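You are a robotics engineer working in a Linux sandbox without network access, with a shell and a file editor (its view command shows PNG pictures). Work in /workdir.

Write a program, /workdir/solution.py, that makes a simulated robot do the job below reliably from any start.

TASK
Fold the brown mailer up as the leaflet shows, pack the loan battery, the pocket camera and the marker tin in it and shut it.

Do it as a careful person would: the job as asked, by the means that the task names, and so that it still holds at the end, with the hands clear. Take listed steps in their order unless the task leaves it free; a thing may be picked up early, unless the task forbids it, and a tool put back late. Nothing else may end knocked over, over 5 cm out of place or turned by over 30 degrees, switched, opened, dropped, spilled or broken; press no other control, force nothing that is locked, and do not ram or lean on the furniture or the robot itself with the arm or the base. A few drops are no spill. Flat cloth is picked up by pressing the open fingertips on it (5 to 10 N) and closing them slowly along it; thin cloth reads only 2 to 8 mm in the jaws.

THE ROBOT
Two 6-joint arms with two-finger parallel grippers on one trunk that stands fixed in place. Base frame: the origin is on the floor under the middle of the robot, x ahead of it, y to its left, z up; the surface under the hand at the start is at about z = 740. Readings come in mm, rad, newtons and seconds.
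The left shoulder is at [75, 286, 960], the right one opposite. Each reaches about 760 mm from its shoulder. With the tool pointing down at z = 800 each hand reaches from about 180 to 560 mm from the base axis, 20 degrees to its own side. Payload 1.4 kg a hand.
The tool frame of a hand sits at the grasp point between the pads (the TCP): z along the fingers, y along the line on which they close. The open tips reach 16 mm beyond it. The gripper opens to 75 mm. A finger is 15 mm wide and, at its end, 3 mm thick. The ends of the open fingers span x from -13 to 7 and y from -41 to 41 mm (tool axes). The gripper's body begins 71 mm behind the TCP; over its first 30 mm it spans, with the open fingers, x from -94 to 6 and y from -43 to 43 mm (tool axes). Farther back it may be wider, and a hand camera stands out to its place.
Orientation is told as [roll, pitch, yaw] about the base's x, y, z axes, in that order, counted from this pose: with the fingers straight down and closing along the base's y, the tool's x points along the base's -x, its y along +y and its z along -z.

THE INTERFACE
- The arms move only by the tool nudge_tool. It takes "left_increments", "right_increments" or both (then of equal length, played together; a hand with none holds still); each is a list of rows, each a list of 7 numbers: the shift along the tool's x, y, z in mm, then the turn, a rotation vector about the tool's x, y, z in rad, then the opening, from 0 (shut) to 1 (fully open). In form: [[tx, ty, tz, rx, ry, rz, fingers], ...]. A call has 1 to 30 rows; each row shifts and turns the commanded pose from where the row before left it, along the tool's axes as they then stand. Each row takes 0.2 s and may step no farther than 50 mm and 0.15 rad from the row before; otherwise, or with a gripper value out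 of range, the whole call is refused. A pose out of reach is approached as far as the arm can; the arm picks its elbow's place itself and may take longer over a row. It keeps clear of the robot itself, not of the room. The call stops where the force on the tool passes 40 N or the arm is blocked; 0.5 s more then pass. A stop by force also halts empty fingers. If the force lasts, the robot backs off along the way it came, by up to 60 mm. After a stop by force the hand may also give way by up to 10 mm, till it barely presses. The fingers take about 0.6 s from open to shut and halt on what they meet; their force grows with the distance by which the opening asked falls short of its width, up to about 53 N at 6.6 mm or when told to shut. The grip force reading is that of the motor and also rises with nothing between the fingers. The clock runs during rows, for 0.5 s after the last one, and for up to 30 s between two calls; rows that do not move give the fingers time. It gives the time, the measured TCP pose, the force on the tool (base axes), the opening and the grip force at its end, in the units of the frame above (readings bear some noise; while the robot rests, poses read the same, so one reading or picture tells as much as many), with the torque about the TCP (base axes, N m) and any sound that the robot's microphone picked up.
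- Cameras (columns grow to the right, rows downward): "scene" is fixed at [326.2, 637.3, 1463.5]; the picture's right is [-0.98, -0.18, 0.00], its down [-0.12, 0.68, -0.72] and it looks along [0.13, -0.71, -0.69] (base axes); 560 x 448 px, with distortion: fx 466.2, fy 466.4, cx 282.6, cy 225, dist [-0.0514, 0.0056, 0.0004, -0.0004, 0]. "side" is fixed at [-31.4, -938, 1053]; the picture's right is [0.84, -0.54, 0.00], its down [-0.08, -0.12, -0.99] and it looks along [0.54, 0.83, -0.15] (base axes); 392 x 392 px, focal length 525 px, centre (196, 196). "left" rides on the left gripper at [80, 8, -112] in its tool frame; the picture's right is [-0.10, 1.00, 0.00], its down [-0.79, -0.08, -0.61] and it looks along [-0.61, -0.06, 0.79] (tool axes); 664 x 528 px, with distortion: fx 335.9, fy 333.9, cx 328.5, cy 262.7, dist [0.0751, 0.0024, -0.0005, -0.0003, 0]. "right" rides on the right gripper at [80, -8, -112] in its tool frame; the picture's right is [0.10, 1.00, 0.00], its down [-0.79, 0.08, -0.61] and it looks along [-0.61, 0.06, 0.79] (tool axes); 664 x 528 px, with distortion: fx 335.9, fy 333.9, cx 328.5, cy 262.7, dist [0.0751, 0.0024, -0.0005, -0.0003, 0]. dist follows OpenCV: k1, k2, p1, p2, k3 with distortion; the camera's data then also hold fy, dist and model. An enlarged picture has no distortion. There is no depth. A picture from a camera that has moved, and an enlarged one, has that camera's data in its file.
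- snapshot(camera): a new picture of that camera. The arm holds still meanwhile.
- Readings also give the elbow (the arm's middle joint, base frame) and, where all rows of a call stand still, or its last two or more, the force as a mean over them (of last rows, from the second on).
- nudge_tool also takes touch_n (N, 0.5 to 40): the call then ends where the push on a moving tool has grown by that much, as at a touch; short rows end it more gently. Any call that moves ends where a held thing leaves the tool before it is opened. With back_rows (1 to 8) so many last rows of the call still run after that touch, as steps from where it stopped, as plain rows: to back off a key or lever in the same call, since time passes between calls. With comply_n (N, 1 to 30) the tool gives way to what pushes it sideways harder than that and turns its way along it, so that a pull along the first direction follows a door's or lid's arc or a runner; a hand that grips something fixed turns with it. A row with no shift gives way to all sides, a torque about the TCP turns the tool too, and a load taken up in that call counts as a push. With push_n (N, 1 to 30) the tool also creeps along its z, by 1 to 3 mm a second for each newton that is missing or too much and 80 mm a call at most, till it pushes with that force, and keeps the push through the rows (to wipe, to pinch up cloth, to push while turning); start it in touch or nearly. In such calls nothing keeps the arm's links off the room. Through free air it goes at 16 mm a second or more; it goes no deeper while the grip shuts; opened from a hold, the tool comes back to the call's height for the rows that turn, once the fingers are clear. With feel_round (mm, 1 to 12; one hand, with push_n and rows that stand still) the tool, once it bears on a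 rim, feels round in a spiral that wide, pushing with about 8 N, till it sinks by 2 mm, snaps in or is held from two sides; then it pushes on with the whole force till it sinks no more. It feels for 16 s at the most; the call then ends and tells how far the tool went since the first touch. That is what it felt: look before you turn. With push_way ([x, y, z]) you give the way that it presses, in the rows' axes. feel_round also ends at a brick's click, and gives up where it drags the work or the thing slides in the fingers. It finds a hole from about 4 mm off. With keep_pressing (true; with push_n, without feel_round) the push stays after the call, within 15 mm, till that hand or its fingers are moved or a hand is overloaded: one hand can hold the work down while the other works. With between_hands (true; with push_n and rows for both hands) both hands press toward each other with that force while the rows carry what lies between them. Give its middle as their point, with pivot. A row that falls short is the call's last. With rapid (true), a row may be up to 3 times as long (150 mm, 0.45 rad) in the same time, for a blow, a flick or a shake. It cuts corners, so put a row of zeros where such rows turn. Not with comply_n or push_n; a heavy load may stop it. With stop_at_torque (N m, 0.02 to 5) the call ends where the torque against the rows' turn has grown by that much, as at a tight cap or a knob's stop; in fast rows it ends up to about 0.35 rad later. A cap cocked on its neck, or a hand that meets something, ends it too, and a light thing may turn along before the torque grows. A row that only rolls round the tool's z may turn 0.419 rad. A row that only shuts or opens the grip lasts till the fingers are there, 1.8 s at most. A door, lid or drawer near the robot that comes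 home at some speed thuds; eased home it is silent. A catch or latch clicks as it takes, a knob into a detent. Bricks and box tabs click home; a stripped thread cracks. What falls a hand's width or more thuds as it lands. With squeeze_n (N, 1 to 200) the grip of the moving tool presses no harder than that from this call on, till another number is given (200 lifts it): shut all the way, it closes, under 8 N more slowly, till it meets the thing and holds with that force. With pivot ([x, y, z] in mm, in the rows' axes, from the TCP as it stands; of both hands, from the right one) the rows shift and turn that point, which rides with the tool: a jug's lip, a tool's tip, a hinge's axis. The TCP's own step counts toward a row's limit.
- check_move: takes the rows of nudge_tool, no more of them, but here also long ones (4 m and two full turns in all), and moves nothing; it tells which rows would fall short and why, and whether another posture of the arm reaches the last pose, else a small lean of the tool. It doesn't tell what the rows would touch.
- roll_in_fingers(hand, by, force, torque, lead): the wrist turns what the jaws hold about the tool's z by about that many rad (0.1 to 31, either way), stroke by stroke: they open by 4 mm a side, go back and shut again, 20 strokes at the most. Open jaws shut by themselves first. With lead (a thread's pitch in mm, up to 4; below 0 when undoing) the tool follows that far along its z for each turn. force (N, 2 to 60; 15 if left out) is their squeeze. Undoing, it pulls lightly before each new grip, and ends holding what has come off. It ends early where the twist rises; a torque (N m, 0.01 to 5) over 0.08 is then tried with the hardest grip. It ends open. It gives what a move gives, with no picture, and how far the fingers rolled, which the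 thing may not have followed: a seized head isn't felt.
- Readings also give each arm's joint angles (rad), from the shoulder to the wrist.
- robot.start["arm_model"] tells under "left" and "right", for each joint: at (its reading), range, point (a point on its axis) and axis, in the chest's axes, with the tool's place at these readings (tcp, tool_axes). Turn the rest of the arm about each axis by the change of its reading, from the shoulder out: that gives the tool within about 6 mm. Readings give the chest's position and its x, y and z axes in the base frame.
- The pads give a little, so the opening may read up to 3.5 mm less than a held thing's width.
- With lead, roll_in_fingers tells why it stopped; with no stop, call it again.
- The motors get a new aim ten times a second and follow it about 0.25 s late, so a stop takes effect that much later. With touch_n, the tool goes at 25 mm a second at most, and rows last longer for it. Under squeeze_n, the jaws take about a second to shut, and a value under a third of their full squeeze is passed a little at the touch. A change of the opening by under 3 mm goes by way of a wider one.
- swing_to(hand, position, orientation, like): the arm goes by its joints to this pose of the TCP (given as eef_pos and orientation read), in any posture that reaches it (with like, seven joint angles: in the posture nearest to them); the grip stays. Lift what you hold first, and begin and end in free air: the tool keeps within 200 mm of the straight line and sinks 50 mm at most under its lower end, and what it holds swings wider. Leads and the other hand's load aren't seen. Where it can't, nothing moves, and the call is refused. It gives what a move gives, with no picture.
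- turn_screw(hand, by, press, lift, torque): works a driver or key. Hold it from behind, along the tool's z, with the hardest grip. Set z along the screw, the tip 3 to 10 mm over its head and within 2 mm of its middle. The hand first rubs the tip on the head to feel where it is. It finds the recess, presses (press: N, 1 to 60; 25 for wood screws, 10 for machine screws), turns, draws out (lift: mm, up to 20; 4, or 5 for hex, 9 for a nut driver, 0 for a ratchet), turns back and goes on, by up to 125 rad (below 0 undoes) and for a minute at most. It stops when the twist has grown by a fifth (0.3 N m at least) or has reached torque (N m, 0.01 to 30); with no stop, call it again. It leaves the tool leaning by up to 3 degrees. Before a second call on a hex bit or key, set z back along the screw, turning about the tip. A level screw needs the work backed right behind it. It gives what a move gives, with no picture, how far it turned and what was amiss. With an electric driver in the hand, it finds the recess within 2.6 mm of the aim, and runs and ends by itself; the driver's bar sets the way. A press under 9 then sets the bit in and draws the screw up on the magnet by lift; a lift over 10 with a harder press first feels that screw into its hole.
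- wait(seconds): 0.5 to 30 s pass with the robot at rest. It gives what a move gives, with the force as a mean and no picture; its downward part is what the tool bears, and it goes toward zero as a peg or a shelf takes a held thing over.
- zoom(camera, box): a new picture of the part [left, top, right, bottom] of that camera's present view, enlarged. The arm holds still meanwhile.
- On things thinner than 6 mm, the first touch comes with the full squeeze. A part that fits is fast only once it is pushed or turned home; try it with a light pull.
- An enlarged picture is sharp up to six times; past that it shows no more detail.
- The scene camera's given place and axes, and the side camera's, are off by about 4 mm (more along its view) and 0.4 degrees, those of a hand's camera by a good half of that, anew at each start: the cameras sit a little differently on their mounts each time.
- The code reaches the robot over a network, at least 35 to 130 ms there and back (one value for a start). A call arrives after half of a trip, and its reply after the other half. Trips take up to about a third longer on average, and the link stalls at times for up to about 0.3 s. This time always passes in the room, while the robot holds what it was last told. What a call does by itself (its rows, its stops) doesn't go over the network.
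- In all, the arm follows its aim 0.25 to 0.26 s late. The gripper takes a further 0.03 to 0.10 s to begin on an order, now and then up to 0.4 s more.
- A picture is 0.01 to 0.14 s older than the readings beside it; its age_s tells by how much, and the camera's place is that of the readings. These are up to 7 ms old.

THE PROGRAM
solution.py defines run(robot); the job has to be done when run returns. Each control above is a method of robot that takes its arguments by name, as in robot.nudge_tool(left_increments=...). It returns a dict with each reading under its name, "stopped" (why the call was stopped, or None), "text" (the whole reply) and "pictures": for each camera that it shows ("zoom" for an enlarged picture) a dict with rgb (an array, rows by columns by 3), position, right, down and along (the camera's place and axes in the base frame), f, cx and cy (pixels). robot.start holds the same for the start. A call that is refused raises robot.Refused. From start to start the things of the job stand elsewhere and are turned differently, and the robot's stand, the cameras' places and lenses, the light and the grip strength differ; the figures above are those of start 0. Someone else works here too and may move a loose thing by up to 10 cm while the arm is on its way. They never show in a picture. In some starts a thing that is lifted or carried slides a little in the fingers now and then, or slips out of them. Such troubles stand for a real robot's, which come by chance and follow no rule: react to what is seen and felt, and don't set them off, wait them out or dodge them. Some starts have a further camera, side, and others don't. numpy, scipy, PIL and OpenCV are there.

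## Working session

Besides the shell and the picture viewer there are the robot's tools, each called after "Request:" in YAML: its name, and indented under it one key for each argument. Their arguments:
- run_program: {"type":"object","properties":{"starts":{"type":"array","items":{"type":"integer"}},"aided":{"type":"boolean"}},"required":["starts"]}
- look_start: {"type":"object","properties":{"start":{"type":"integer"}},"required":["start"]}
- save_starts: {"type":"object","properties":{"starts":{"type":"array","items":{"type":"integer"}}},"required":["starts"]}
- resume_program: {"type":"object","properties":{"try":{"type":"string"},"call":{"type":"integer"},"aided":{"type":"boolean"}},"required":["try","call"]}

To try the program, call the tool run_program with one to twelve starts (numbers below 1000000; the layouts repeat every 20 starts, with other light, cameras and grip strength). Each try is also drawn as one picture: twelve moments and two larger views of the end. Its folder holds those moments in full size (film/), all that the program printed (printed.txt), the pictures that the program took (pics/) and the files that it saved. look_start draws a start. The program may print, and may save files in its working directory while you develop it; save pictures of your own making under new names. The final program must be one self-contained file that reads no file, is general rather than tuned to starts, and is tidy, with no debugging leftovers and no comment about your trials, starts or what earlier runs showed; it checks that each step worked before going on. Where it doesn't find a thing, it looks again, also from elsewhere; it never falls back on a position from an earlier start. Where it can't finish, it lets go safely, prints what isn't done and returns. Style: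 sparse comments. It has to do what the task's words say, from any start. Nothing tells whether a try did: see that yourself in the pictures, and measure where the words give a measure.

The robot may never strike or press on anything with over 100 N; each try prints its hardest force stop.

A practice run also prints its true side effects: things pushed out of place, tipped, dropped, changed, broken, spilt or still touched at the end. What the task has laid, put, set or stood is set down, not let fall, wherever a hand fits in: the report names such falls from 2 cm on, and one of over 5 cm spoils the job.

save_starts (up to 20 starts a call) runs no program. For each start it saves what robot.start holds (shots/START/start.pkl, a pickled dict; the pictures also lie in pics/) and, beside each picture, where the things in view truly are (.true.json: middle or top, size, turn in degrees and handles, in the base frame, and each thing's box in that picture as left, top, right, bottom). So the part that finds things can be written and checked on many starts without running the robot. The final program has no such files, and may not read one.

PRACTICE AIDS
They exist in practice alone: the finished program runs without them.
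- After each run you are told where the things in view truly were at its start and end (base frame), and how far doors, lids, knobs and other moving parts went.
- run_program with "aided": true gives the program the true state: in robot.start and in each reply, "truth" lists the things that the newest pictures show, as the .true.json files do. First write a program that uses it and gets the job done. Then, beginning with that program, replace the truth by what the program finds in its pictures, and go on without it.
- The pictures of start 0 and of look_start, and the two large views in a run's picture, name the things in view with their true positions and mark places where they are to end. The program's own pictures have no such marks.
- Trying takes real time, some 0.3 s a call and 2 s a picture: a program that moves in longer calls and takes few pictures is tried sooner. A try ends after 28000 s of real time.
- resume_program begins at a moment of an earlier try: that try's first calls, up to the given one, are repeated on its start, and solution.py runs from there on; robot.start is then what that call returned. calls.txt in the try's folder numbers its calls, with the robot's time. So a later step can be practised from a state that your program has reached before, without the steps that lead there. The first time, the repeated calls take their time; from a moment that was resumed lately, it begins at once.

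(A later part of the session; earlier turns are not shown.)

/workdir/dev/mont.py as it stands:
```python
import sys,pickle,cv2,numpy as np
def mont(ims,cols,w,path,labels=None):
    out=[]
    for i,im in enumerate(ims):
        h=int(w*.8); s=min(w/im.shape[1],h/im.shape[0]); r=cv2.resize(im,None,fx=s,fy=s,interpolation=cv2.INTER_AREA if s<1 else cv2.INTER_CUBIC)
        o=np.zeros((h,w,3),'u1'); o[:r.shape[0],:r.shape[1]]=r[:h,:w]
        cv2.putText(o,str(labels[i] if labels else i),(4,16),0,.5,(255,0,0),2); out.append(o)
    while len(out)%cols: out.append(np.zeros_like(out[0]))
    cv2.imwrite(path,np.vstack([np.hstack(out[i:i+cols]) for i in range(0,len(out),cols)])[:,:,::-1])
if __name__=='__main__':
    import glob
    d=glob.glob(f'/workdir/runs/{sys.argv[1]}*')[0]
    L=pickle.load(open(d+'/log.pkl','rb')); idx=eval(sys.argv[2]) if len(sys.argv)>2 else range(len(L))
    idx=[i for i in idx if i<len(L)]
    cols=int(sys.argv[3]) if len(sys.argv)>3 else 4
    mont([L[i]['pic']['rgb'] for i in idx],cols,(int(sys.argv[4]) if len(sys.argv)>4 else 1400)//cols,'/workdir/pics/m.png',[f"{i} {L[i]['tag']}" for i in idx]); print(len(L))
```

```bash
cd /workdir; cat dev/c_vision.py dev/d_rig.py dev/e_setup.py
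```

```text
# ---------------------------------------------------------------- pictures

MAT_COLOUR = vec(82, 135, 132)


class View:
    """A picture with its lens and the camera's pose in the base frame."""

    def __init__(self, picture, place=None, gains=1.0):
        self.rgb = picture['rgb'].astype(np.float32) * np.float32(gains) + 1
        self.focal = vec(picture['f'], picture.get('fy', picture['f']))
        self.centre = vec(picture['cx'], picture['cy'])
        self.dist = np.array(picture.get('dist', np.zeros(5)), float)
        u, _, v = np.linalg.svd(np.column_stack([picture['right'], picture['down'], picture['along']]))
        self.given = pose(u @ v, picture['position'])
        self.place = self.given if place is None else place

    def pixels(self, X):
        depth = np.maximum(X[..., 2], 1.0)
        x, y = np.clip(X[..., 0] / depth, -1.6, 1.6), np.clip(X[..., 1] / depth, -1.6, 1.6)
        k1, k2, p1, p2 = self.dist[:4]
        r = x * x + y * y
        d = 1 + k1 * r + k2 * r * r
        return np.stack([x * d + 2 * p1 * x * y + p2 * (r + 2 * x * x),
                         y * d + p1 * (r + 2 * y * y) + 2 * p2 * x * y], -1) * self.focal + self.centre

    def project(self, P):
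        return self.pixels(apply(inv(self.place), P))

    def colours(self, uv):
        uv = uv.astype(np.float32)
        return cv2.remap(self.rgb, uv[..., 0], uv[..., 1], cv2.INTER_LINEAR, borderValue=(1, 1, 1))

    def on_plane(self, uv, z):
        K = np.array([[self.focal[0], 0, self.centre[0]], [0, self.focal[1], self.centre[1]], [0, 0, 1]])
        xy = cv2.undistortPoints(np.array(uv, float).reshape(-1, 1, 2), K, self.dist)[:, 0]
        rays = np.column_stack([xy, np.ones(len(xy))]) @ self.place[:3, :3].T
        return self.place[:3, 3] + rays * ((z - self.place[2, 3]) / rays[:, 2:])

    def profiles(self, T, points, along, outward, reach, step=0.5):
        """Colours across model edges; T takes model points to the camera's frame."""
        uv = self.pixels(apply(T, points))
        t = self.pixels(apply(T, points + 0.5 * along)) - uv
        t /= np.linalg.norm(t, axis=1)[:, None] + 1e-9
        n = np.column_stack([t[:, 1], -t[:, 0]])
        n *= np.where(((self.pixels(apply(T, points + 0.5 * outward)) - uv) * n).sum(1) < 0, -1, 1)[:, None]
        offsets = np.arange(-reach, reach + 0.01, step)
        line = uv[:, None] + n[:, None] * offsets[:, None]
        return uv, n, offsets, sum(self.colours(line + k * t[:, None]) for k in (-1, 0, 1)) / 3


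def peaks(score, valid=True):
    """Sub-sample place and height of each row's highest valid score."""
    rows = np.arange(len(score))
    masked = (score * valid)[:, 1:-1]
    j = masked.argmax(1) + 1
    a, b, c = score[rows, j - 1], score[rows, j], score[rows, j + 1]
    return j + np.clip(0.5 * (a - c) / np.minimum(a - 2 * b + c, -1e-3), -1, 1), masked.max(1)


GRID_STEP = 2.5
GRID = np.stack(np.meshgrid(np.arange(50, 950, GRID_STEP), np.arange(-600, 600, GRID_STEP), [TABLE], indexing='ij'), -1)[:, :, 0]


def from_above(view, height=0.0):
    return view.colours(view.project(GRID + [0, 0, height]))


def tints(rgb):
    return np.log(rgb[..., 0] / rgb[..., 1]), np.log(rgb[..., 2] / rgb[..., 1])


def colour_gains(view):
    """Gains that bring the mat to its known colour."""
    rgb = from_above(view)[(abs(GRID[..., 0] - 500) < 250) & (abs(GRID[..., 1]) < 330)]
    rgb = rgb[rgb[:, 1] > 55]
    red = tints(rgb)[0]
    mat = np.median(rgb[red < np.percentile(red, 6) + 0.12], 0)
    return MAT_COLOUR / mat


def is_mat(rgb):
    red, blue = tints(rgb)
    return (red < -0.28) & (abs(blue) < 0.2) & (rgb[..., 1] > 30)


def is_card(rgb):
    red, blue = tints(rgb)
    return (red > 0.03) & (red < 0.5) & (blue < -0.15) & (blue > -0.55) & (rgb[..., 1] > 35)


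def blank_mask(T, shape, origin, step):
    mask = np.zeros(shape, np.uint8)
    for panel in PANELS.values():
        corners = apply(T, np.column_stack([panel[3], np.zeros(len(panel[3]))]))
        cv2.fillPoly(mask, [np.int32((corners[:, 1::-1] - origin[::-1]) / step * 8)], 1, shift=3)
    return mask


def find_blank(views):
    """Rough pose of the flat blank, and the share of it that shows as card."""
    maps = [from_above(v) for v in views]
    card = np.any([is_card(m) for m in maps], 0)
    evidence = cv2.resize(np.float32(card) - np.any([is_mat(m) for m in maps], 0), None, fx=0.5, fy=0.5,
                          interpolation=cv2.INTER_AREA)
    evidence = cv2.copyMakeBorder(evidence, 56, 56, 56, 56, cv2.BORDER_CONSTANT, value=0)
    best = (-np.inf, None)
    for yaw in np.radians(np.arange(0, 360, 2)):
        mask = blank_mask(planar(0, 0, yaw), (113, 113), vec(-280, -280), 2 * GRID_STEP)
        template = 2 * np.float32(mask) - cv2.dilate(mask, np.ones((9, 9), np.uint8))
        _, score, _, (col, row) = cv2.minMaxLoc(cv2.matchTemplate(evidence, template, cv2.TM_CCORR))
        if score > best[0]:
            best = (score, planar(*(GRID[2 * row, 2 * col, :2] + GRID_STEP / 2), yaw))
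    return best[1], card[blank_mask(best[1], card.shape, GRID[0, 0, :2], GRID_STEP) > 0].mean()


def match_rim(view, T, reach):
    uv, n, offsets, rgb = view.profiles(T, RIM, np.cross(RIM_NORMALS, UP), RIM_NORMALS, reach + 4)
    red = rgb[..., 0]
    at, height = peaks(red[:, 6:-10] - red[:, 10:-6], is_card(rgb[:, :-16]) & is_mat(rgb[:, 16:]))
    good = height > 8
    return RIM[good], (uv + n * (offsets[8] + 0.5 * at)[:, None])[good], n[good]


def fit_blank(view, blank, first_reach=50):
    """The flat blank's pose in the camera's frame with its covariance, or None."""
    T = inv(view.place) @ blank
    for reach in [r for r in (50, 40, 25, 12, 6, 3, 3) if r <= first_reach]:
        points, seen, n = match_rim(view, T, reach)
        if len(points) < 30:
            return None

        def misses(x):
            return np.r_[((view.pixels(apply(nudged(x) @ T, points)) - seen) * n).sum(1), x[:3] * reach / 100, x[3:] * reach * 2]
        fit = least_squares(misses, np.zeros(6), loss='cauchy', f_scale=reach / 6, x_scale=[1, 1, 1, .005, .005, .005])
        T = nudged(fit.x) @ T
    if (abs(fit.fun[:-6]) < 0.7).sum() < max(30, 0.7 * len(points)):
        return None
    return T, np.linalg.inv(fit.jac.T @ fit.jac) * 0.5 ** 2


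FINGER_EDGES = (((6, 3.8, 12), (6, 7.7, -10), 10, (0, 1, 0)), ((6, 9.9, -16), (6, 19.9, -40), 8, (0, 1, 0)),
                ((-10, 0.45, 12), (-26, 1.15, -4), 8, (0, -1, 0)), ((-34, 1.9, -12), (-54, 3.7, -32), 8, (0, -1, 0)),
                ((6, 0.6, 15.6), (6, 1.4, 15.6), 3, (0, 0, 1)))


def fit_mount(views, mount):
    """The hand camera's pose in the tool frame, from the outline of the open fingers; None if they don't show."""
    rows = [(np.add(p, (0, 37.5, 0)) * [1, s, 1], unit(np.subtract(b, a)) * [1, s, 1], np.multiply(out, [1, s, 1]))
            for s in (1, -1) for a, b, count, out in FINGER_EDGES for p in np.linspace(a, b, count)]
    points, along, outward = (np.array(x) for x in zip(*rows))
    for reach in (22, 16, 12, 8, 5, 3, 2):
        found = []
        for view in views:
            uv, n, offsets, rgb = view.profiles(inv(mount), points, along, outward, reach + 1)
            bright = np.minimum(rgb.max(2), 150)
            at, height = peaks(bright[:, 4:] - bright[:, :-4])
            found.append([x[height > 20] for x in (points, uv + n * (offsets[2] + 0.5 * at)[:, None], n)])
        P, seen, n = (np.vstack(x) for x in zip(*found))
        if len(P) < 30:
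            return None
        fit = least_squares(lambda t: np.r_[((views[0].pixels(apply(inv(mount), P - t)) - seen) * n).sum(1), t * 0.02],
                            np.zeros(3), loss='cauchy', f_scale=reach / 6)
        mount = shifted(mount, fit.x)
    return mount if np.median(abs(fit.fun)) < 0.6 else None


# ---------------------------------------------------------------- the two arms

class Unfinished(Exception):
    pass


# An arm's errors: joint offsets, tool, base, link lengths, sag under its weight, play in the first joint.
ERROR_SPREAD = np.r_[[0.02, 0.02, 0.02, 0.05, 0.05, 0.05], [1.5] * 3, [0.004] * 3, [5, 5, 3, 0.008, 0.008, 1e-4], [1.5] * 2,
                     [0.001, 0.002, 0.004, 0.004], 0.001]
ERROR_USUAL = np.r_[np.zeros(6), -1, np.zeros(13), [0.0005, 0.002, 0.004, 0.001], -0.0015]
TIP = vec(0, 0, 15.6)
FREE = np.zeros(3)


class Arm:
    """One arm's command and its calibration. Poses are true poses in the base frame unless named otherwise."""

    def __init__(self, hand, start):
        self.hand = hand
        self.command = reading_of(start, hand)
        self.mount = inv(self.command) @ View(start['pictures'][hand]).given
        self.error = ERROR_USUAL.copy()
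        self.slack = np.radians([0.15, 0.4, 0.38, 0.3, 0.28, 0.25])
        self.lead = np.zeros(6)
        self.trim = np.zeros(6)
        self.aim = self.q = joints_of(start, hand)
        self.grip = 1.0
        self.push = np.zeros(3)

    def true(self, q, error=None, way=0.0):
        e = self.error if error is None else error
        sag = np.r_[e[24] * way, e[20:24] * (weight_torques(q) - [0, 9, 4, 0, 0, 0])[1:5], 0]
        return chain(self.hand, q + e[:6] + sag, e[12:18], e[18:20])[-1] @ nudged(e[6:12])

    def solve(self, T):
        """Joint readings for a pose, and their margin to the limits."""
        q = inverse(self.hand, T)[0] - self.error[:6]
        for _ in range(3):
            q, margin = inverse(self.hand, T @ inv(self.true(q)) @ forward(self.hand, q))
        return q, margin

    @property
    def way(self):
        return self.lead[0] / self.slack[0]

    @property
    def pose(self):
        return self.true(self.q, way=self.way)

    @property
    def target(self):
        return self.true(self.aim)

    def row(self, T, grip, push):
        """The nudge row to a pose. Each joint's aim leads by its friction, and by what the push at the tips needs."""
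        q = self.solve(T)[0]
        self.lead = np.clip(self.lead + 2 * (q - self.aim), -self.slack, self.slack)
        give = push @ jacobian(self.hand, q, TIP) / 1000 / STIFFNESS
        command = forward(self.hand, np.clip(q + self.lead + self.trim + give, JOINT_LOW, JOINT_HIGH))
        step = inv(self.command) @ command
        shift, turn = step[:3, 3], rotvec(step[:3, :3])
        share = min(1.0, 49 / (np.linalg.norm(shift) + 1e-9), 0.148 / (np.linalg.norm(turn) + 1e-9))
        self.command = self.command @ pose(rot(share * turn), share * shift)
        self.aim, self.grip, self.push = q, grip, push
        return [float(x) for x in (*(share * shift), *(share * turn), np.clip(grip, 0, 1))]


class Rig:
    def __init__(self, robot):
        self.robot = robot
        self.reply = robot.start
        self.arms = {hand: Arm(hand, robot.start) for hand in HANDS}
        self.gains = {}
        self.sightings = []
        self.sounds = []

    def __getitem__(self, hand):
        return self.arms[hand]

    def read(self, reply):
        self.reply = reply
        for hand, arm in self.arms.items():
            arm.q = (joints_of(reply, hand) + inverse(hand, reading_of(reply, hand))[0]) / 2

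    def play(self, paths, **options):
        """Runs lists of (pose, opening, push), one a row; False if the robot stopped on the way."""
        count = max(len(path) for path in paths.values())
        for first in range(0, count, 30):
            rows = {hand + '_increments': [self[hand].row(*path[min(i, len(path) - 1)])
                                           for i in range(first, min(count, first + 30))]
                    for hand, path in paths.items()}
            self.read(self.robot.nudge_tool(**rows, **options))
            if self.reply['stopped']:
                print('stopped:', self.reply['stopped'])
                for hand in paths:
                    arm = self[hand]
                    arm.command, arm.aim = reading_of(self.reply, hand), arm.q
                    arm.lead, arm.push = np.zeros(6), FREE
                return False
        return True

    def line(self, hand, *stops, step=25, turn=0.11):
        """Straight legs through the stops. A stop is a pose, an opening, a push, or a tuple of those."""
        arm = self[hand]
        now, path = [arm.grip, arm.push, arm.target], []
        for stop in stops:
            new = list(now)
            for part in stop if isinstance(stop, tuple) else (stop,):
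                new[np.ndim(part)] = part
            distance, angle = gap(now[2], new[2])
            n = int(np.ceil(max(distance / step, angle / turn, abs(new[0] - now[0]) * 3, np.linalg.norm(new[1] - now[1]) / 4, 0.5)))
            path += [(blend(now[2], new[2], t), now[0] + (new[0] - now[0]) * t, now[1] + (new[1] - now[1]) * t)
                     for t in np.arange(1, n + 1) / n]
            now = new
        return path

    def sweep(self, hand, goal, grip=None, start=None):
        """A path that is straight in the joint angles."""
        arm = self[hand]
        a, b = arm.aim if start is None else arm.solve(start)[0], arm.solve(goal)[0]
        fine = [arm.true(q) for q in np.linspace(a, b, 9)]
        steps = np.array([gap(A, B) for A, B in zip(fine, fine[1:])])
        n = int(np.ceil(8 * (steps / [38, 0.125]).max() + 0.01))
        return [(arm.true(q), arm.grip if grip is None else grip, FREE) for q in np.linspace(a, b, n + 1)[1:]]

    def move(self, hand, *stops, **pace):
        return self.play({hand: self.line(hand, *stops, **pace)})

    def force(self, hand):
        return np.array(self.reply[hand + '_contact_force'], float)

    def width(self, hand):
        return self.reply[hand + '_grip_width']

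    def look(self, camera, box=None):
        if box is None:
            picture = self.robot.snapshot(camera=camera)['pictures'][camera]
        else:
            picture = self.robot.zoom(camera=camera, box=[float(x) for x in box])['pictures']['zoom']
        place = self[camera].pose @ self[camera].mount if camera in HANDS else None
        if camera not in self.gains:
            self.gains[camera] = colour_gains(View(picture))
        view = View(picture, place, self.gains[camera])
        view.camera = camera
        view.hands = {hand: (arm.pose, self.width(hand)) for hand, arm in self.arms.items()}
        return view

    def calibrate(self, places, spreads):
        """Fits the arms' errors and the blank's places to all sightings; returns the places."""
        n = len(ERROR_SPREAD)
        noise = np.diag(np.r_[np.full(3, 0.4), np.full(3, 0.0015)] ** 2)

        def place(index, y):
            return places[index] @ planar(*(y * spreads[index] * [1, 1, 0.002]), 0)

        def miss(sighting, y):
            hand, q, way, index, seen, _ = sighting
            camera = self[hand].true(q, ERROR_USUAL + y[:n] * ERROR_SPREAD, way) @ self[hand].mount
            return difference(inv(camera) @ place(index, y[n:]) @ inv(seen))
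        x = np.r_[np.concatenate([(self[hand].error - ERROR_USUAL) / ERROR_SPREAD for hand in HANDS]), np.zeros(3 * len(places))]
        for turn in range(5):
            normal, slope, sizes = np.eye(len(x)), x.copy(), []
            for sighting in self.sightings:
                own = np.r_[HANDS.index(sighting[0]) * n + np.arange(n), 2 * n + 3 * sighting[3] + np.arange(3)]
                r = miss(sighting, x[own])
                J = np.column_stack([miss(sighting, x[own] + d) - r for d in 0.01 * np.eye(n + 3)]) / 0.01
                weight = np.linalg.inv(sighting[5] + noise)
                sizes.append(np.sqrt(r @ weight @ r / 6))
                weight /= 1 + (sizes[-1] / 3) ** 2 if turn > 1 else 1
                normal[np.ix_(own, own)] += J.T @ weight @ J
                slope[own] += J.T @ weight @ r
            x -= np.linalg.solve(normal, slope)
        for hand, y in zip(HANDS, x[:2 * n].reshape(2, n)):
            self[hand].error = ERROR_USUAL + y * ERROR_SPREAD
        self.misfit = float(np.median(sizes))
        return [place(i, y) for i, y in enumerate(x[2 * n:].reshape(-1, 3))]

    def learn_friction(self, hand, samples):
        """Takes the joints' friction and the command's offset from (lead, lag) pairs of free moves."""
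        arm = self[hand]
        ways, lags = (np.array(x) for x in zip(*samples))
        for j in range(6):
            A = np.column_stack([ways[:, j], np.ones(len(ways))])
            more, offset = np.linalg.solve(A.T @ A + np.diag([1.5, 0.5]), A.T @ lags[:, j])
            arm.slack[j] = np.clip(arm.slack[j] + more, 0.001, 0.02)
            arm.trim[j] += offset


def tool_axes(z, x):
    z = unit(z)
    x = unit(np.asarray(x, float) - z * np.dot(x, z))
    return np.column_stack([x, np.cross(z, x), z])


def leaning(heading, lean, twist=0.0):
    """Tool axes, in degrees: the fingers lean toward a heading; untwisted, the camera trails that heading."""
    return rot([0, 0, np.radians(heading)]) @ rot([0, -np.radians(lean), 0]) @ rot([0, 0, np.radians(twist)]) @ DOWN_AXES


def parked(hand):
    return pose(leaning(0, 0), [290, 330 * SIDE[hand], 960])


# ---------------------------------------------------------------- finding the blank

def viewpoint(rig, hand, spot, distance, lean, twist):
    """A pose from which the hand camera has a spot in the free part of its picture."""
    shoulder = vec(60, 300 * SIDE[hand], 0)
    heading = np.degrees(np.arctan2(*(spot - shoulder)[1::-1]))
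    for more in range(0, 45, 5):
        R = leaning(heading, lean + more, twist)
        T = pose(R, spot - distance * R @ unit([-0.36, 0, 1]) - R @ rig[hand].mount[:3, 3])
        if rig[hand].solve(T)[1] > 0.12 and T[2, 3] > TABLE + 65 and apply(T, rig[hand].mount[:3, 3])[0] > 205:
            return T
    return None


def survey(rig):
    """Finds the blank, and calibrates both arms and their cameras on it."""
    rig.play({hand: rig.sweep(hand, parked(hand), 1.0) for hand in HANDS})
    blank, share = find_blank([rig.look('scene')])
    if share < 0.5:
        raise Unfinished('the mailer was not found')
    for hand in HANDS:
        arm, views, lags = rig[hand], [], []
        for distance, lean, twist in ((300, 0, 0), (260, 10, 70), (260, 30, 20), (240, 25, -60), (250, 5, -85), (230, 10, 0)):
            spot = apply(blank, [0, 25, 0])
            T = viewpoint(rig, hand, spot, distance, lean, twist)
            if T is not None:
                rig.play({hand: rig.sweep(hand, T) + [(T, 1.0, FREE)]})
                views.append((arm.q, arm.way, rig.look(hand)))
                lags.append((arm.lead / arm.slack, arm.aim - arm.q))
        rig.play({hand: rig.sweep(hand, parked(hand))})
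        mount = fit_mount([view for *_, view in views], arm.mount)
        if mount is None:
            raise Unfinished('the fingers do not show in the hand camera')
        arm.mount = mount
        rig.learn_friction(hand, lags)
        for q, way, view in views:
            view.place = arm.true(q) @ mount
            seen = fit_blank(view, blank)
            if seen is not None:
                rig.sightings.append((hand, q, way, 0, *seen))
    return rig.calibrate([blank], [6.0])[0]
```

```bash
cd /workdir; cat dev/devtools.py dev/geo.py dev/off.py dev/build.py dev/x3.py
```

```text
import pickle, time, os, copy
np.set_printoptions(precision=1,suppress=True,linewidth=200)
class Spy:
    """dev wrapper: counts calls, logs pictures and replies"""
    def __init__(s,robot,n=0):
        s.r=robot; s.start=robot.start; s.Refused=robot.Refused; s.n=n; s.log=[]; s.tag=''; s.truth={}; s.calls=[]; s.note(robot.start)
    def note(s,r):
        for t in r.get('truth') or []: s.truth[t['name']]=dict(t,n=s.n)
    def __getattr__(s,k):
        def f(**a):
            r=getattr(s.r,k)(**a); s.n+=1; s.note(r)
            s.calls.append((s.n,k,a,{x:y for x,y in r.items() if x not in('pictures',)}))
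            for c,p in r.get('pictures',{}).items():
                s.log.append(dict(cam=a.get('camera',c),pic=p,tag=f'{s.n} {s.tag}',truth=r.get('truth'),n=s.n,hands={h:(s.rig[h].pose,s.rig.width(h)) for h in HANDS},mount={h:s.rig[h].mount for h in HANDS}))
            ex=[x for x in r if 'sound' in x or 'hear' in x or 'microphone' in x]
            if ex: print('   SOUND',s.n,[(x,r[x]) for x in ex])
            return r
        return f
    def save(s):
        pickle.dump(s.log,open('log.pkl','wb')); pickle.dump(s.calls,open('calls.pkl','wb'))
def angles(spy,age=0):
    return {k[13:]:round(t['now']) for k,t in spy.truth.items() if 'now' in t and k.startswith('brown') and t['n']>=spy.n-age and abs(t['now'])>.5}
def freeze(o):
    if type(o).__name__ in ('Arm','View','Mailer','Item'): return ('@',type(o).__name__,freeze(o.__dict__))
    if type(o).__name__ in ('Rig','Spy'): return ('@@',)
    if isinstance(o,dict): return {k:freeze(v) for k,v in o.items() if k!='pictures'}
    if isinstance(o,(list,tuple)): return type(o)(freeze(v) for v in o)
    return o
def thaw(o,rig):
    if isinstance(o,tuple) and len(o) and isinstance(o[0],str) and o[0]=='@':
        c=globals()[o[1]]; x=c.__new__(c); x.__dict__.update(thaw(o[2],rig)); return x
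    if isinstance(o,tuple) and len(o) and isinstance(o[0],str) and o[0]=='@@': return rig
    if isinstance(o,dict): return {k:thaw(v,rig) for k,v in o.items()}
    if isinstance(o,(list,tuple)): return type(o)(thaw(v,rig) for v in o)
    return o
def checkpoint(rig,name,**more):
    pickle.dump((rig.robot.n,freeze(rig.__dict__),freeze(more)),open(f'ck_{name}.pkl','wb')); print('CK',name,rig.robot.n,'t',rig.reply['time'])
def restore(robot,path):
    import glob
    if ':' in path: r,nm=path.split(':'); path=sorted(glob.glob(f'/workdir/runs/{r}*'))[0]+f'/ck_{nm}.pkl'
    n,d,more=pickle.load(open(path,'rb')); rig=Rig.__new__(Rig); rig.__dict__.update(thaw(d,rig)); rig.robot=Spy(robot,n); rig.robot.rig=rig
    return rig,thaw(more,rig)
def fresh(robot):
    spy=Spy(robot); rig=Rig(spy); spy.rig=rig; return rig
def zoom_at(rig,cam,P,half):
    c=rig.cams[cam]; u,v=c.project(np.asarray(P,float)); r=half/((P-c.place[:3,3])@c.place[:3,2])*c.focal[0]; H,W=c.size
    u=np.clip(u,r*1.25,W-r*1.25); v=np.clip(v,r,H-r)
    return rig.look(cam,[u-r*1.25,v-r,u+r*1.25,v+r])
def tip_pose(R,p,at=TIP): return pose(R,np.asarray(p,float)-R@np.asarray(at,float))
def setup_cams(rig):
    rig.cams={}
    for c in ('scene','side'):
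        if c in rig.robot.start['pictures']:
            v=View(rig.robot.start['pictures'][c]); v.size=v.rgb.shape[:2]; v.rgb=None; rig.cams[c]=v
def peek(rig,cam,tag='',P=None,half=110):
    rig.robot.tag=tag; v=rig.look(cam) if P is None else zoom_at(rig,cam,P,half); print('  ',rig.robot.n,tag,angles(rig.robot)); return v
def advance(rig,run,upto=10**6):
    """bring a restored rig to a later call of a run"""
    import glob
    for n,k,a,r in pickle.load(open(sorted(glob.glob(f'/workdir/runs/{run}*'))[0]+'/calls.pkl','rb')):
        if n<=rig.robot.n or n>upto: continue
        rig.robot.n=n; rig.robot.note(r)
        if k=='nudge_tool':
            rig.read(r)
            for h in HANDS:
                for row in a.get(h+'_increments',[]):
                    rig[h].command=rig[h].command@nudged(np.array(row[:6])); rig[h].grip=row[6]
                if r['stopped']: rig[h].command=reading_of(r,h)
                rig[h].aim=rig[h].q
    print('advanced to',rig.robot.n)
from scipy.spatial import ConvexHull, cKDTree
def _hull(P,step):
    P=np.array(P,float); h=ConvexHull(P); out=[P[h.vertices]]
    for s in h.simplices:
        a,b,c=P[s]; n=int(max(np.linalg.norm(a-b),np.linalg.norm(a-c),np.linalg.norm(b-c))/step*1.5)+1
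        out.append([a+(b-a)*i/n+(c-a)*j/n for i in range(n+1) for j in range(n+1-i)])
    S=np.vstack(out); _,i=np.unique(np.round(S/step),axis=0,return_index=True)
    return P,h.simplices,np.vstack([P[h.vertices],S[i]])
def _box(x,y,z): return [(a,b,c) for a in x for b in y for c in z]
def _cyl(a,b,r):
    a,b=np.array(a,float),np.array(b,float); R=tool_axes(b-a,[.3,.5,.8]); t=np.arange(10)*np.pi/5
    ring=np.c_[np.cos(t),np.sin(t),0*t]@R.T*r; return np.vstack([a+ring,b+ring])
_S=[(15.6,-6,2.4),(12,-10,3.8),(-10,-32,7.7),(-40,-62,20),(-58,-90,30),(-68,-90,30)]
FING=[_hull(_box((a[1],6),(0,a[2]),(a[0],))+_box((b[1],6),(0,b[2]),(b[0],)),st) for a,b,st in zip(_S,_S[1:],(2,4,6,8,10))]
TOOLP={'body':_hull(_box((-94,6),(-43,43),(-71,-86)),10),'body2':_hull(_box((-85,-10),(-30,30),(-86,-105)),12),'motor':_hull(_cyl((-44,0,-86),(-44,0,-200),30),12),
 'stick':_hull(_box((-20,80),(-8,8),(-115,-126)),10),'cam':_hull(_box((68,106),(-24,24),(-102,-138)),10)}
LINKS={(3,'j5'):_hull(_cyl((30,0,-74),(92,0,-74),32),14),(3,'j4'):_hull(_cyl((0,-40,0),(0,40,0),34),14),(3,'l4'):_hull(_box((0,50),(-28,28),(-70,10)),14),
 (2,'fore'):_hull(_cyl((0,0,55),(245,0,60),38),18),(1,'upper'):_hull(_cyl((0,0,0),(0,0,280),45),22)}
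def bodies(hand,T,grip):
    q,m=inverse(hand,T); F=chain(hand,q); out=[]
    for s in (1,-1):
        M=T@pose(np.diag([1.,s,1]),[0,s*37.5*grip,0])
        out+=[('finger' if i>1 else 'tip',M,h) for i,h in enumerate(FING)]
    out+=[(k,T,h) for k,h in TOOLP.items()]+[(k,F[i],h) for (i,k),h in LINKS.items()]
    return out,m
def cloud(hand,T,grip):
    b,m=bodies(hand,T,grip)
    return np.vstack([apply(M,h[2]) for _,M,h in b]),np.concatenate([[k]*len(h[2]) for k,_,h in b]),m
def panel_dist(P,outline):
    a=outline; d=np.roll(outline,-1,0)-a
    t=np.clip(((P[:,None,:2]-a)*d).sum(2)/(d*d).sum(1),0,1); e=np.linalg.norm(P[:,None,:2]-a-t[...,None]*d,axis=2).min(1)
    return np.hypot(np.where(inside(outline,P),0,e),P[:,2]-CARD/2)-CARD/2
def clear(hands,B=None,ang={},edge=None,lim=12):
    """hands: {hand:(T,grip)} -> text of near things"""
    C={h:cloud(h,*x) for h,x in hands.items()}; out={}
    for h,(P,k,m) in C.items():
        out[h[0]+':reach']=(m*100,'')
        nt=k!='tip'; i=P[nt,2].argmin(); out[h[0]+':table']=(P[nt,2][i]-TABLE,k[nt][i])
        nu=k!='upper'; d=np.linalg.norm(np.maximum(np.abs(P[nu]-[0,0,830])-[165,430,30],0),axis=1); out[h[0]+':shelf']=(d.min(),k[nu][d.argmin()])
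        if edge is not None:
            d=((edge+440+(P[:,2]-TABLE)*.45)-P[:,0])*.9; out[h[0]+':leaflet']=(d.min(),k[d.argmin()])
        if B is not None:
            near=P[:,2]<TABLE+260; Q=apply(inv(B),P[near])
            for n,F in panel_frames(ang).items():
                L=apply(inv(F),Q); ok=abs(L[:,2])<lim+2
                if ok.any(): d=panel_dist(L[ok],PANELS[n][3]); out[h[0]+':'+n]=(d.min(),k[near][ok][d.argmin()])
    if len(C)==2:
        (P,k,_),(Q,l,_)=C.values(); d,j=cKDTree(P).query(Q,distance_upper_bound=60); i=d.argmin()
        if d[i]<60: out['arms']=(d[i]-3,k[j[i]]+'/'+l[i])
    return {n:x for n,x in out.items() if x[0]<lim}
def ctext(c): return ' '.join(f'{n}={d:.0f}({k})' for n,(d,k) in c.items())
def draw(hands,B=None,ang={},eye=(-1,.6,.9),at=None,size=420,span=520,label=''):
    R=tool_axes(-np.array(eye,float),np.cross(-np.array(eye,float),UP)); at=B[:3,3]+[0,0,70] if at is None else at; faces=[]
    def add(P,col):
        n=np.cross(P[1]-P[0],P[2]-P[0]); n/=np.linalg.norm(n)+1e-9; Q=(P-at)@R
        faces.append((Q,np.array(col)*(.55+.45*abs(n@unit([.3,.5,.8])))))
    for h,(T,g) in hands.items():
        for k,M,(P,S,_) in bodies(h,T,g)[0]:
            P=apply(M,P)
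            for s in S: add(P[s],(120,120,200) if h=='left' else (200,110,110))
    polys=[]
    if B is not None:
        for n,F in panel_frames(ang).items():
            o=PANELS[n][3]; P=apply(B@F,np.c_[o,0*o[:,0]+.8]); add(P[[0,len(P)//3,2*len(P)//3]+[]],(215,175,120)); faces[-1]=((P-at)@R,faces[-1][1]); polys.append(len(faces)-1)
    im=np.full((size,size,3),(90,140,135),'u1'); zb=np.full((size,size),1e9); yy,xx=np.mgrid[:size,:size]
    for i,(Q,col) in enumerate(faces):
        uv=Q[:,:2]*size/span+size/2; lo=np.clip(uv.min(0).astype(int),0,size); hi=np.clip(uv.max(0).astype(int)+2,0,size)
        if (hi<=lo).any(): continue
        m=np.zeros((hi[1]-lo[1],hi[0]-lo[0]),'u1'); pts=np.int32(uv-lo); cv2.fillPoly(m,[pts],1)
        if i in polys: cv2.polylines(m,[pts],True,2)
        c=np.linalg.lstsq(np.c_[uv,np.ones(len(uv))],Q[:,2],rcond=None)[0]; sl=np.s_[lo[1]:hi[1],lo[0]:hi[0]]
        z=np.clip(c[0]*xx[sl]+c[1]*yy[sl]+c[2],Q[:,2].min(),Q[:,2].max())-(m==2); ok=(m>0)&(z<zb[sl]); zb[sl][ok]=z[ok]; im[sl][ok]=col; im[sl][ok&(m==2)]=(60,40,20)
    cv2.putText(im,label,(4,14),0,.45,(255,255,0),1); return im
def sheet(ims,cols,path='/workdir/pics/m.png'):
    ims=list(ims)
    while len(ims)%cols: ims.append(np.zeros_like(ims[0]))
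    cv2.imwrite(path,np.vstack([np.hstack(ims[i:i+cols]) for i in range(0,len(ims),cols)])[:,:,::-1])
import sys; sys.path.insert(0,'/workdir/dev')
exec(open('/workdir/dev/lib.py').read()); exec(open('/workdir/dev/devtools.py').read())
import glob
from mont import mont
class Fake:
    start={}; Refused=Exception
def rundir(r): return sorted(glob.glob(f'/workdir/runs/{r}*'))[0]
def load(r,name): return restore(Fake(),f'{rundir(r)}/ck_{name}.pkl')
def logs(r): return pickle.load(open(rundir(r)+'/log.pkl','rb'))
def calls(r): return pickle.load(open(rundir(r)+'/calls.pkl','rb'))
exec(open('/workdir/dev/geo.py').read())
import sys,glob
parts=sorted(glob.glob('/workdir/dev/[a-k]_*.py'))
src=''.join(open(p).read() for p in parts)
open('/workdir/dev/lib.py','w').write(src)
if len(sys.argv)>1:
    if sys.argv[1]=='final': open('/workdir/solution.py','w').write(src)
    else: open('/workdir/solution.py','w').write(src+'\n'+open('/workdir/dev/devtools.py').read()+'\n'+open('/workdir/dev/'+sys.argv[1]).read())
def run(robot):
    rig,m=restore(robot,'007:cal'); spy=rig.robot; B=m['B']
    try:
        u=B[:3,0]; v=B[:3,1]
        def hold(pu,pv,n,first=False):
            H=tip_pose(leaning(80,50,-90),apply(B,[pu,pv,CARD+1.5]))
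            if first: rig.play({'right':rig.sweep('right',shifted(H,[0,0,40]),0)})
            else: rig.move('right',FREE,shifted(rig['right'].target,[0,0,15]),shifted(H,[0,0,15]))
            rig.move('right',H,vec(0,0,-n),step=10)
        def P(s,z): return tip_pose(R,apply(B,o-d*s+[0,0,z]),at)
        def A(a,r): return P(r*np.cos(np.radians(a)),r*np.sin(np.radians(a)))
        def F(a,n,l=0): a=np.radians(a); D=B[:3,:3]@d; return n*(D*np.cos(a)-UP*np.sin(a))+l*(UP*np.cos(a)+D*np.sin(a))
        def rep(t,look=True): 
            if look: rig.robot.tag=str(t); rig.look('left')
            p=apply(inv(B),apply(rig['left'].pose,at))-o; s=-p@d; f=rig.force('left')@B[:3,:3]
            print(f'{t}: z {p[2]:.1f} a {np.degrees(np.arctan2(p[2],s)):.0f} r {np.hypot(p[2],s):.1f} f {f@d:.1f} {f[2]:.1f}',[spy.truth.get('brown mailer '+n,{}).get('now') for n in names] if look else '')
        def press(s,n):
            rig.move('left',P(s,15),P(s,CARD),-n*UP,step=15); rep(f'press{n}'); rig.move('left',FREE,P(s,15)); rep('off')
        def now(i=0): return spy.truth['brown mailer '+names[i]]['now']
        def series(r,tops):
            for top in tops:
                rig.move('left',*[A(a,r) for a in range(40,top+1,10)],step=8); rep(top)
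                if top==tops[0]: rig.move('left',*[A(a,r+2) for a in range(top,20,-10)],step=8); rep('rel'); rig.move('left',*[A(a,r) for a in range(40,top+1,10)],step=8); spy.wait(seconds=15); rep('held')
                rig.move('left',*[A(a,r+2) for a in range(top,20,-10)],step=8); rep('rel')
            spy.wait(seconds=30); rep('wait')
        o=vec(-25,-51,0); d=vec(0,1,0); names=['front wall']; R0=tool_axes(-UP,u); R=R0; at=vec(0,1*np.sign(R[:,1]@v),15.6)
        hold(-24,20,15,True)
        rig.play({'left':rig.sweep('left',P(56,50),0)})
        def loosen(secs,top=6):
            nonlocal R
            R=R0
            rig.move('left',P(56,12),P(56,0),-2*UP,(P(51,0),F(0,4.3)-2*UP),step=12)
            rig.move('left',(P(51.5,top),F(3,3,.3)),step=3); rep('lift')
            if secs: spy.wait(seconds=secs)
            rig.move('left',(P(51.5,2),F(0,1.5)),step=2); rig.move('left',(P(57,2),FREE),step=3); rep(f'gap after {secs}')
        def deep(tilt,n,top):
            nonlocal R
            R=rot(u*np.radians(tilt))@R0
            rig.move('left',P(56,5),P(56,0),-2*UP,(P(51,0),F(0,2.3+n)-2*UP),step=12); rep(f'e {tilt} {n}')
            path=[]
            for a in range(3,top+1,3):
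                R=rot(u*np.radians(min(35,tilt+a*2.5)))@R0; path.append((A(a,51),F(a,n,.6)))
            rig.move('left',*path,step=3); rep('up')
        loosen(0); loosen(15); loosen(15,8)
        for tilt,n in ((5,2.5),(0,3.5),(10,2)):
            deep(tilt,n,12)
            ok=spy.truth['brown mailer front wall']['now']>5
            if ok:
                rig.move('left',*[(A(a,51),F(a,n,.6)) for a in range(15,46,5)],step=3); rep('up45')
                ok=spy.truth['brown mailer front wall']['now']>20
            rig.move('left',FREE,shifted(rig['left'].target,-25*v)); rep('rel')
            if ok: break
            loosen(10)
        rig.play({'left':rig.line('left',shifted(rig['left'].target,[0,60,90]))})
        rig.move('right',FREE,shifted(rig['right'].target,[0,0,30]))
        for n in (3,6,10):
            H=tip_pose(leaning(40,10),apply(B,[0,20,CARD]),[4,0,15.6])
            rig.move('right',(shifted(H,[0,0,20]),1.0),H,-n*UP)
            M=about(apply(B,[0,20,0]),[0,0,np.radians(15)]); M[0,3]-=20
            rig.move('right',M@H,step=5,turn=.06); got=rig['right'].pose@inv(H); rig.move('right',FREE,shifted(M@H,[0,0,90]))
            vw=rig.look('right'); s=fit_blank(vw,M@B,40)
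            N=vw.place@s[0]; N=planar(N[0,3],N[1,3],yaw_of(N)); print('drag',n,'asked',difference(inv(B)@M@B)[[0,1,5]]*[1,1,57],'hand',difference(inv(B)@got@B)[[0,1,5]]*[1,1,57],'blank',difference(inv(B)@N)[[0,1,5]]*[1,1,57]); B=N
    finally: spy.save()
```

View /workdir/start0/pics/000_scene.png

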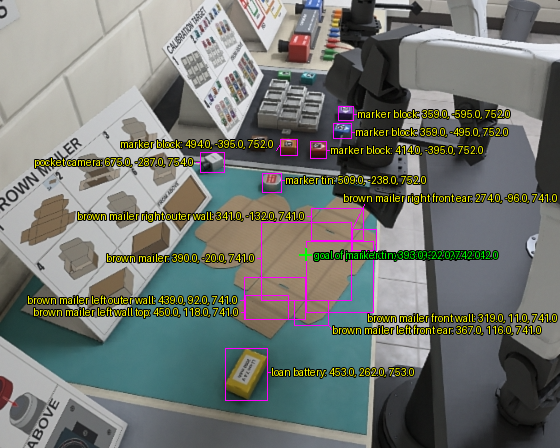

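```bash
cd /workdir; ls pics start0 start0/pics runs/020_start7 runs/020_start7/pics | head -120; cat dev/mont.py; cat runs/020_start7/printed.txt | tail -60
```

```text
pics:
leaf.png
m.png
m_left0.png
m_left1.png
m_right0.png
m_right1.png
m_scene0.png
m_scene1.png
rect.png

runs/020_start7:
calls.pkl
calls.txt
film
film.png
log.pkl
pics
printed.txt
solution.py

runs/020_start7/pics:
045_left.json
045_left.png
048_left.json
048_left.png
052_left.json
052_left.png
057_left.json
057_left.png
060_left.json
060_left.png
065_left.json
065_left.png
067_left.json
067_left.png
070_left.json
070_left.png
072_left.json
072_left.png
075_left.json
075_left.png
080_left.json
080_left.png
082_left.json
082_left.png
084_left.json
084_left.png
087_left.json
087_left.png
090_left.json
090_left.png
095_left.json
095_left.png
097_left.json
097_left.png
099_left.json
099_left.png
101_left.json
101_left.png
105_left.json
105_left.png
110_left.json
110_left.png
117_right.json
117_right.png
121_right.json
121_right.png
126_right.json
126_right.png

start0:
pics

start0/pics:
000_left.json
000_left.png
000_right.json
000_right.png
000_scene.json
000_scene.png
000_side.json
000_side.png
import sys,pickle,cv2,numpy as np
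def mont(ims,cols,w,path,labels=None):
    out=[]
    for i,im in enumerate(ims):
        h=int(w*.8); s=min(w/im.shape[1],h/im.shape[0]); r=cv2.resize(im,None,fx=s,fy=s,interpolation=cv2.INTER_AREA if s<1 else cv2.INTER_CUBIC)
        o=np.zeros((h,w,3),'u1'); o[:r.shape[0],:r.shape[1]]=r[:h,:w]
        cv2.putText(o,str(labels[i] if labels else i),(4,16),0,.5,(255,0,0),2); out.append(o)
    while len(out)%cols: out.append(np.zeros_like(out[0]))
    cv2.imwrite(path,np.vstack([np.hstack(out[i:i+cols]) for i in range(0,len(out),cols)])[:,:,::-1])
if __name__=='__main__':
    import glob
    d=glob.glob(f'/workdir/runs/{sys.argv[1]}*')[0]
    L=pickle.load(open(d+'/log.pkl','rb')); idx=eval(sys.argv[2]) if len(sys.argv)>2 else range(len(L))
    idx=[i for i in idx if i<len(L)]
    cols=int(sys.argv[3]) if len(sys.argv)>3 else 4
    mont([L[i]['pic']['rgb'] for i in idx],cols,(int(sys.argv[4]) if len(sys.argv)>4 else 1400)//cols,'/workdir/pics/m.png',[f"{i} {L[i]['tag']}" for i in idx]); print(len(L))
lift: z 4.7 a 5 r 50.6 f -2.6 -1.4 [4.0]
gap after 0: z 1.8 a 2 r 57.9 f 0.7 -0.5 [0.6]
lift: z 5.6 a 6 r 50.0 f -0.9 -1.0 [5.6]
gap after 15: z 1.7 a 2 r 54.9 f 0.6 -0.5 [0.0]
lift: z 15.3 a 27 r 34.1 f 1.5 -0.7 [0.0]
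gap after 15: z 1.3 a 1 r 56.3 f 1.3 -1.0 [0.0]
e 5 2.5: z 2.6 a 3 r 44.1 f -2.6 -0.8 [0.0]
up: z 24.1 a 37 r 40.0 f 1.6 -0.4 [0.0]
rel: z 8.2 a 8 r 62.3 f 0.7 -0.7 [0.0]
lift: z 10.7 a 51 r 13.8 f -0.8 0.1 [0.0]
gap after 10: z 1.9 a 3 r 34.9 f -0.4 2.0 [0.0]
e 0 3.5: z 11.4 a 130 r 14.9 f -0.1 0.9 [0.0]
up: z 26.0 a 69 r 27.8 f -0.2 -1.1 [0.0]
rel: z 7.3 a 7 r 61.7 f 1.5 -0.6 [0.0]
lift: z 10.7 a 49 r 14.2 f -0.3 -0.7 [0.0]
gap after 10: z 2.3 a 4 r 35.0 f 1.0 0.2 [0.0]
e 10 2: z 6.7 a 32 r 12.6 f -1.0 1.7 [0.0]
up: z 19.4 a 42 r 29.3 f 1.0 0.3 [0.0]
rel: z 8.2 a 8 r 61.8 f 1.0 -1.8 [0.0]
lift: z 10.5 a 54 r 13.0 f 0.6 0.3 [0.0]
gap after 10: z 1.9 a 3 r 32.4 f -0.6 0.2 [0.0]
drag 3 asked [ 12.3 -18.   14.9] hand [ 2.1 -9.1 14.4] blank [ 2.2 -5.2  1.4]
drag 6 asked [ 11.8 -18.2  14.9] hand [-0.5 -3.8 14. ] blank [ 1.9 -4.2  0.5]
Traceback (most recent call last):
  File "solution.py", line 775, in run
    N=vw.place@s[0]; N=planar(N[0,3],N[1,3],yaw_of(N)); print('drag',n,'asked',difference(inv(B)@M@B)[[0,1,5]]*[1,1,57],'hand',difference(inv(B)@got@B)[[0,1,5]]*[1,1,57],'blank',difference(inv(B)@N)[[0,1,5]]*[1,1,57]); B=N
               ~^^^
TypeError: 'NoneType' object is not subscriptable
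```

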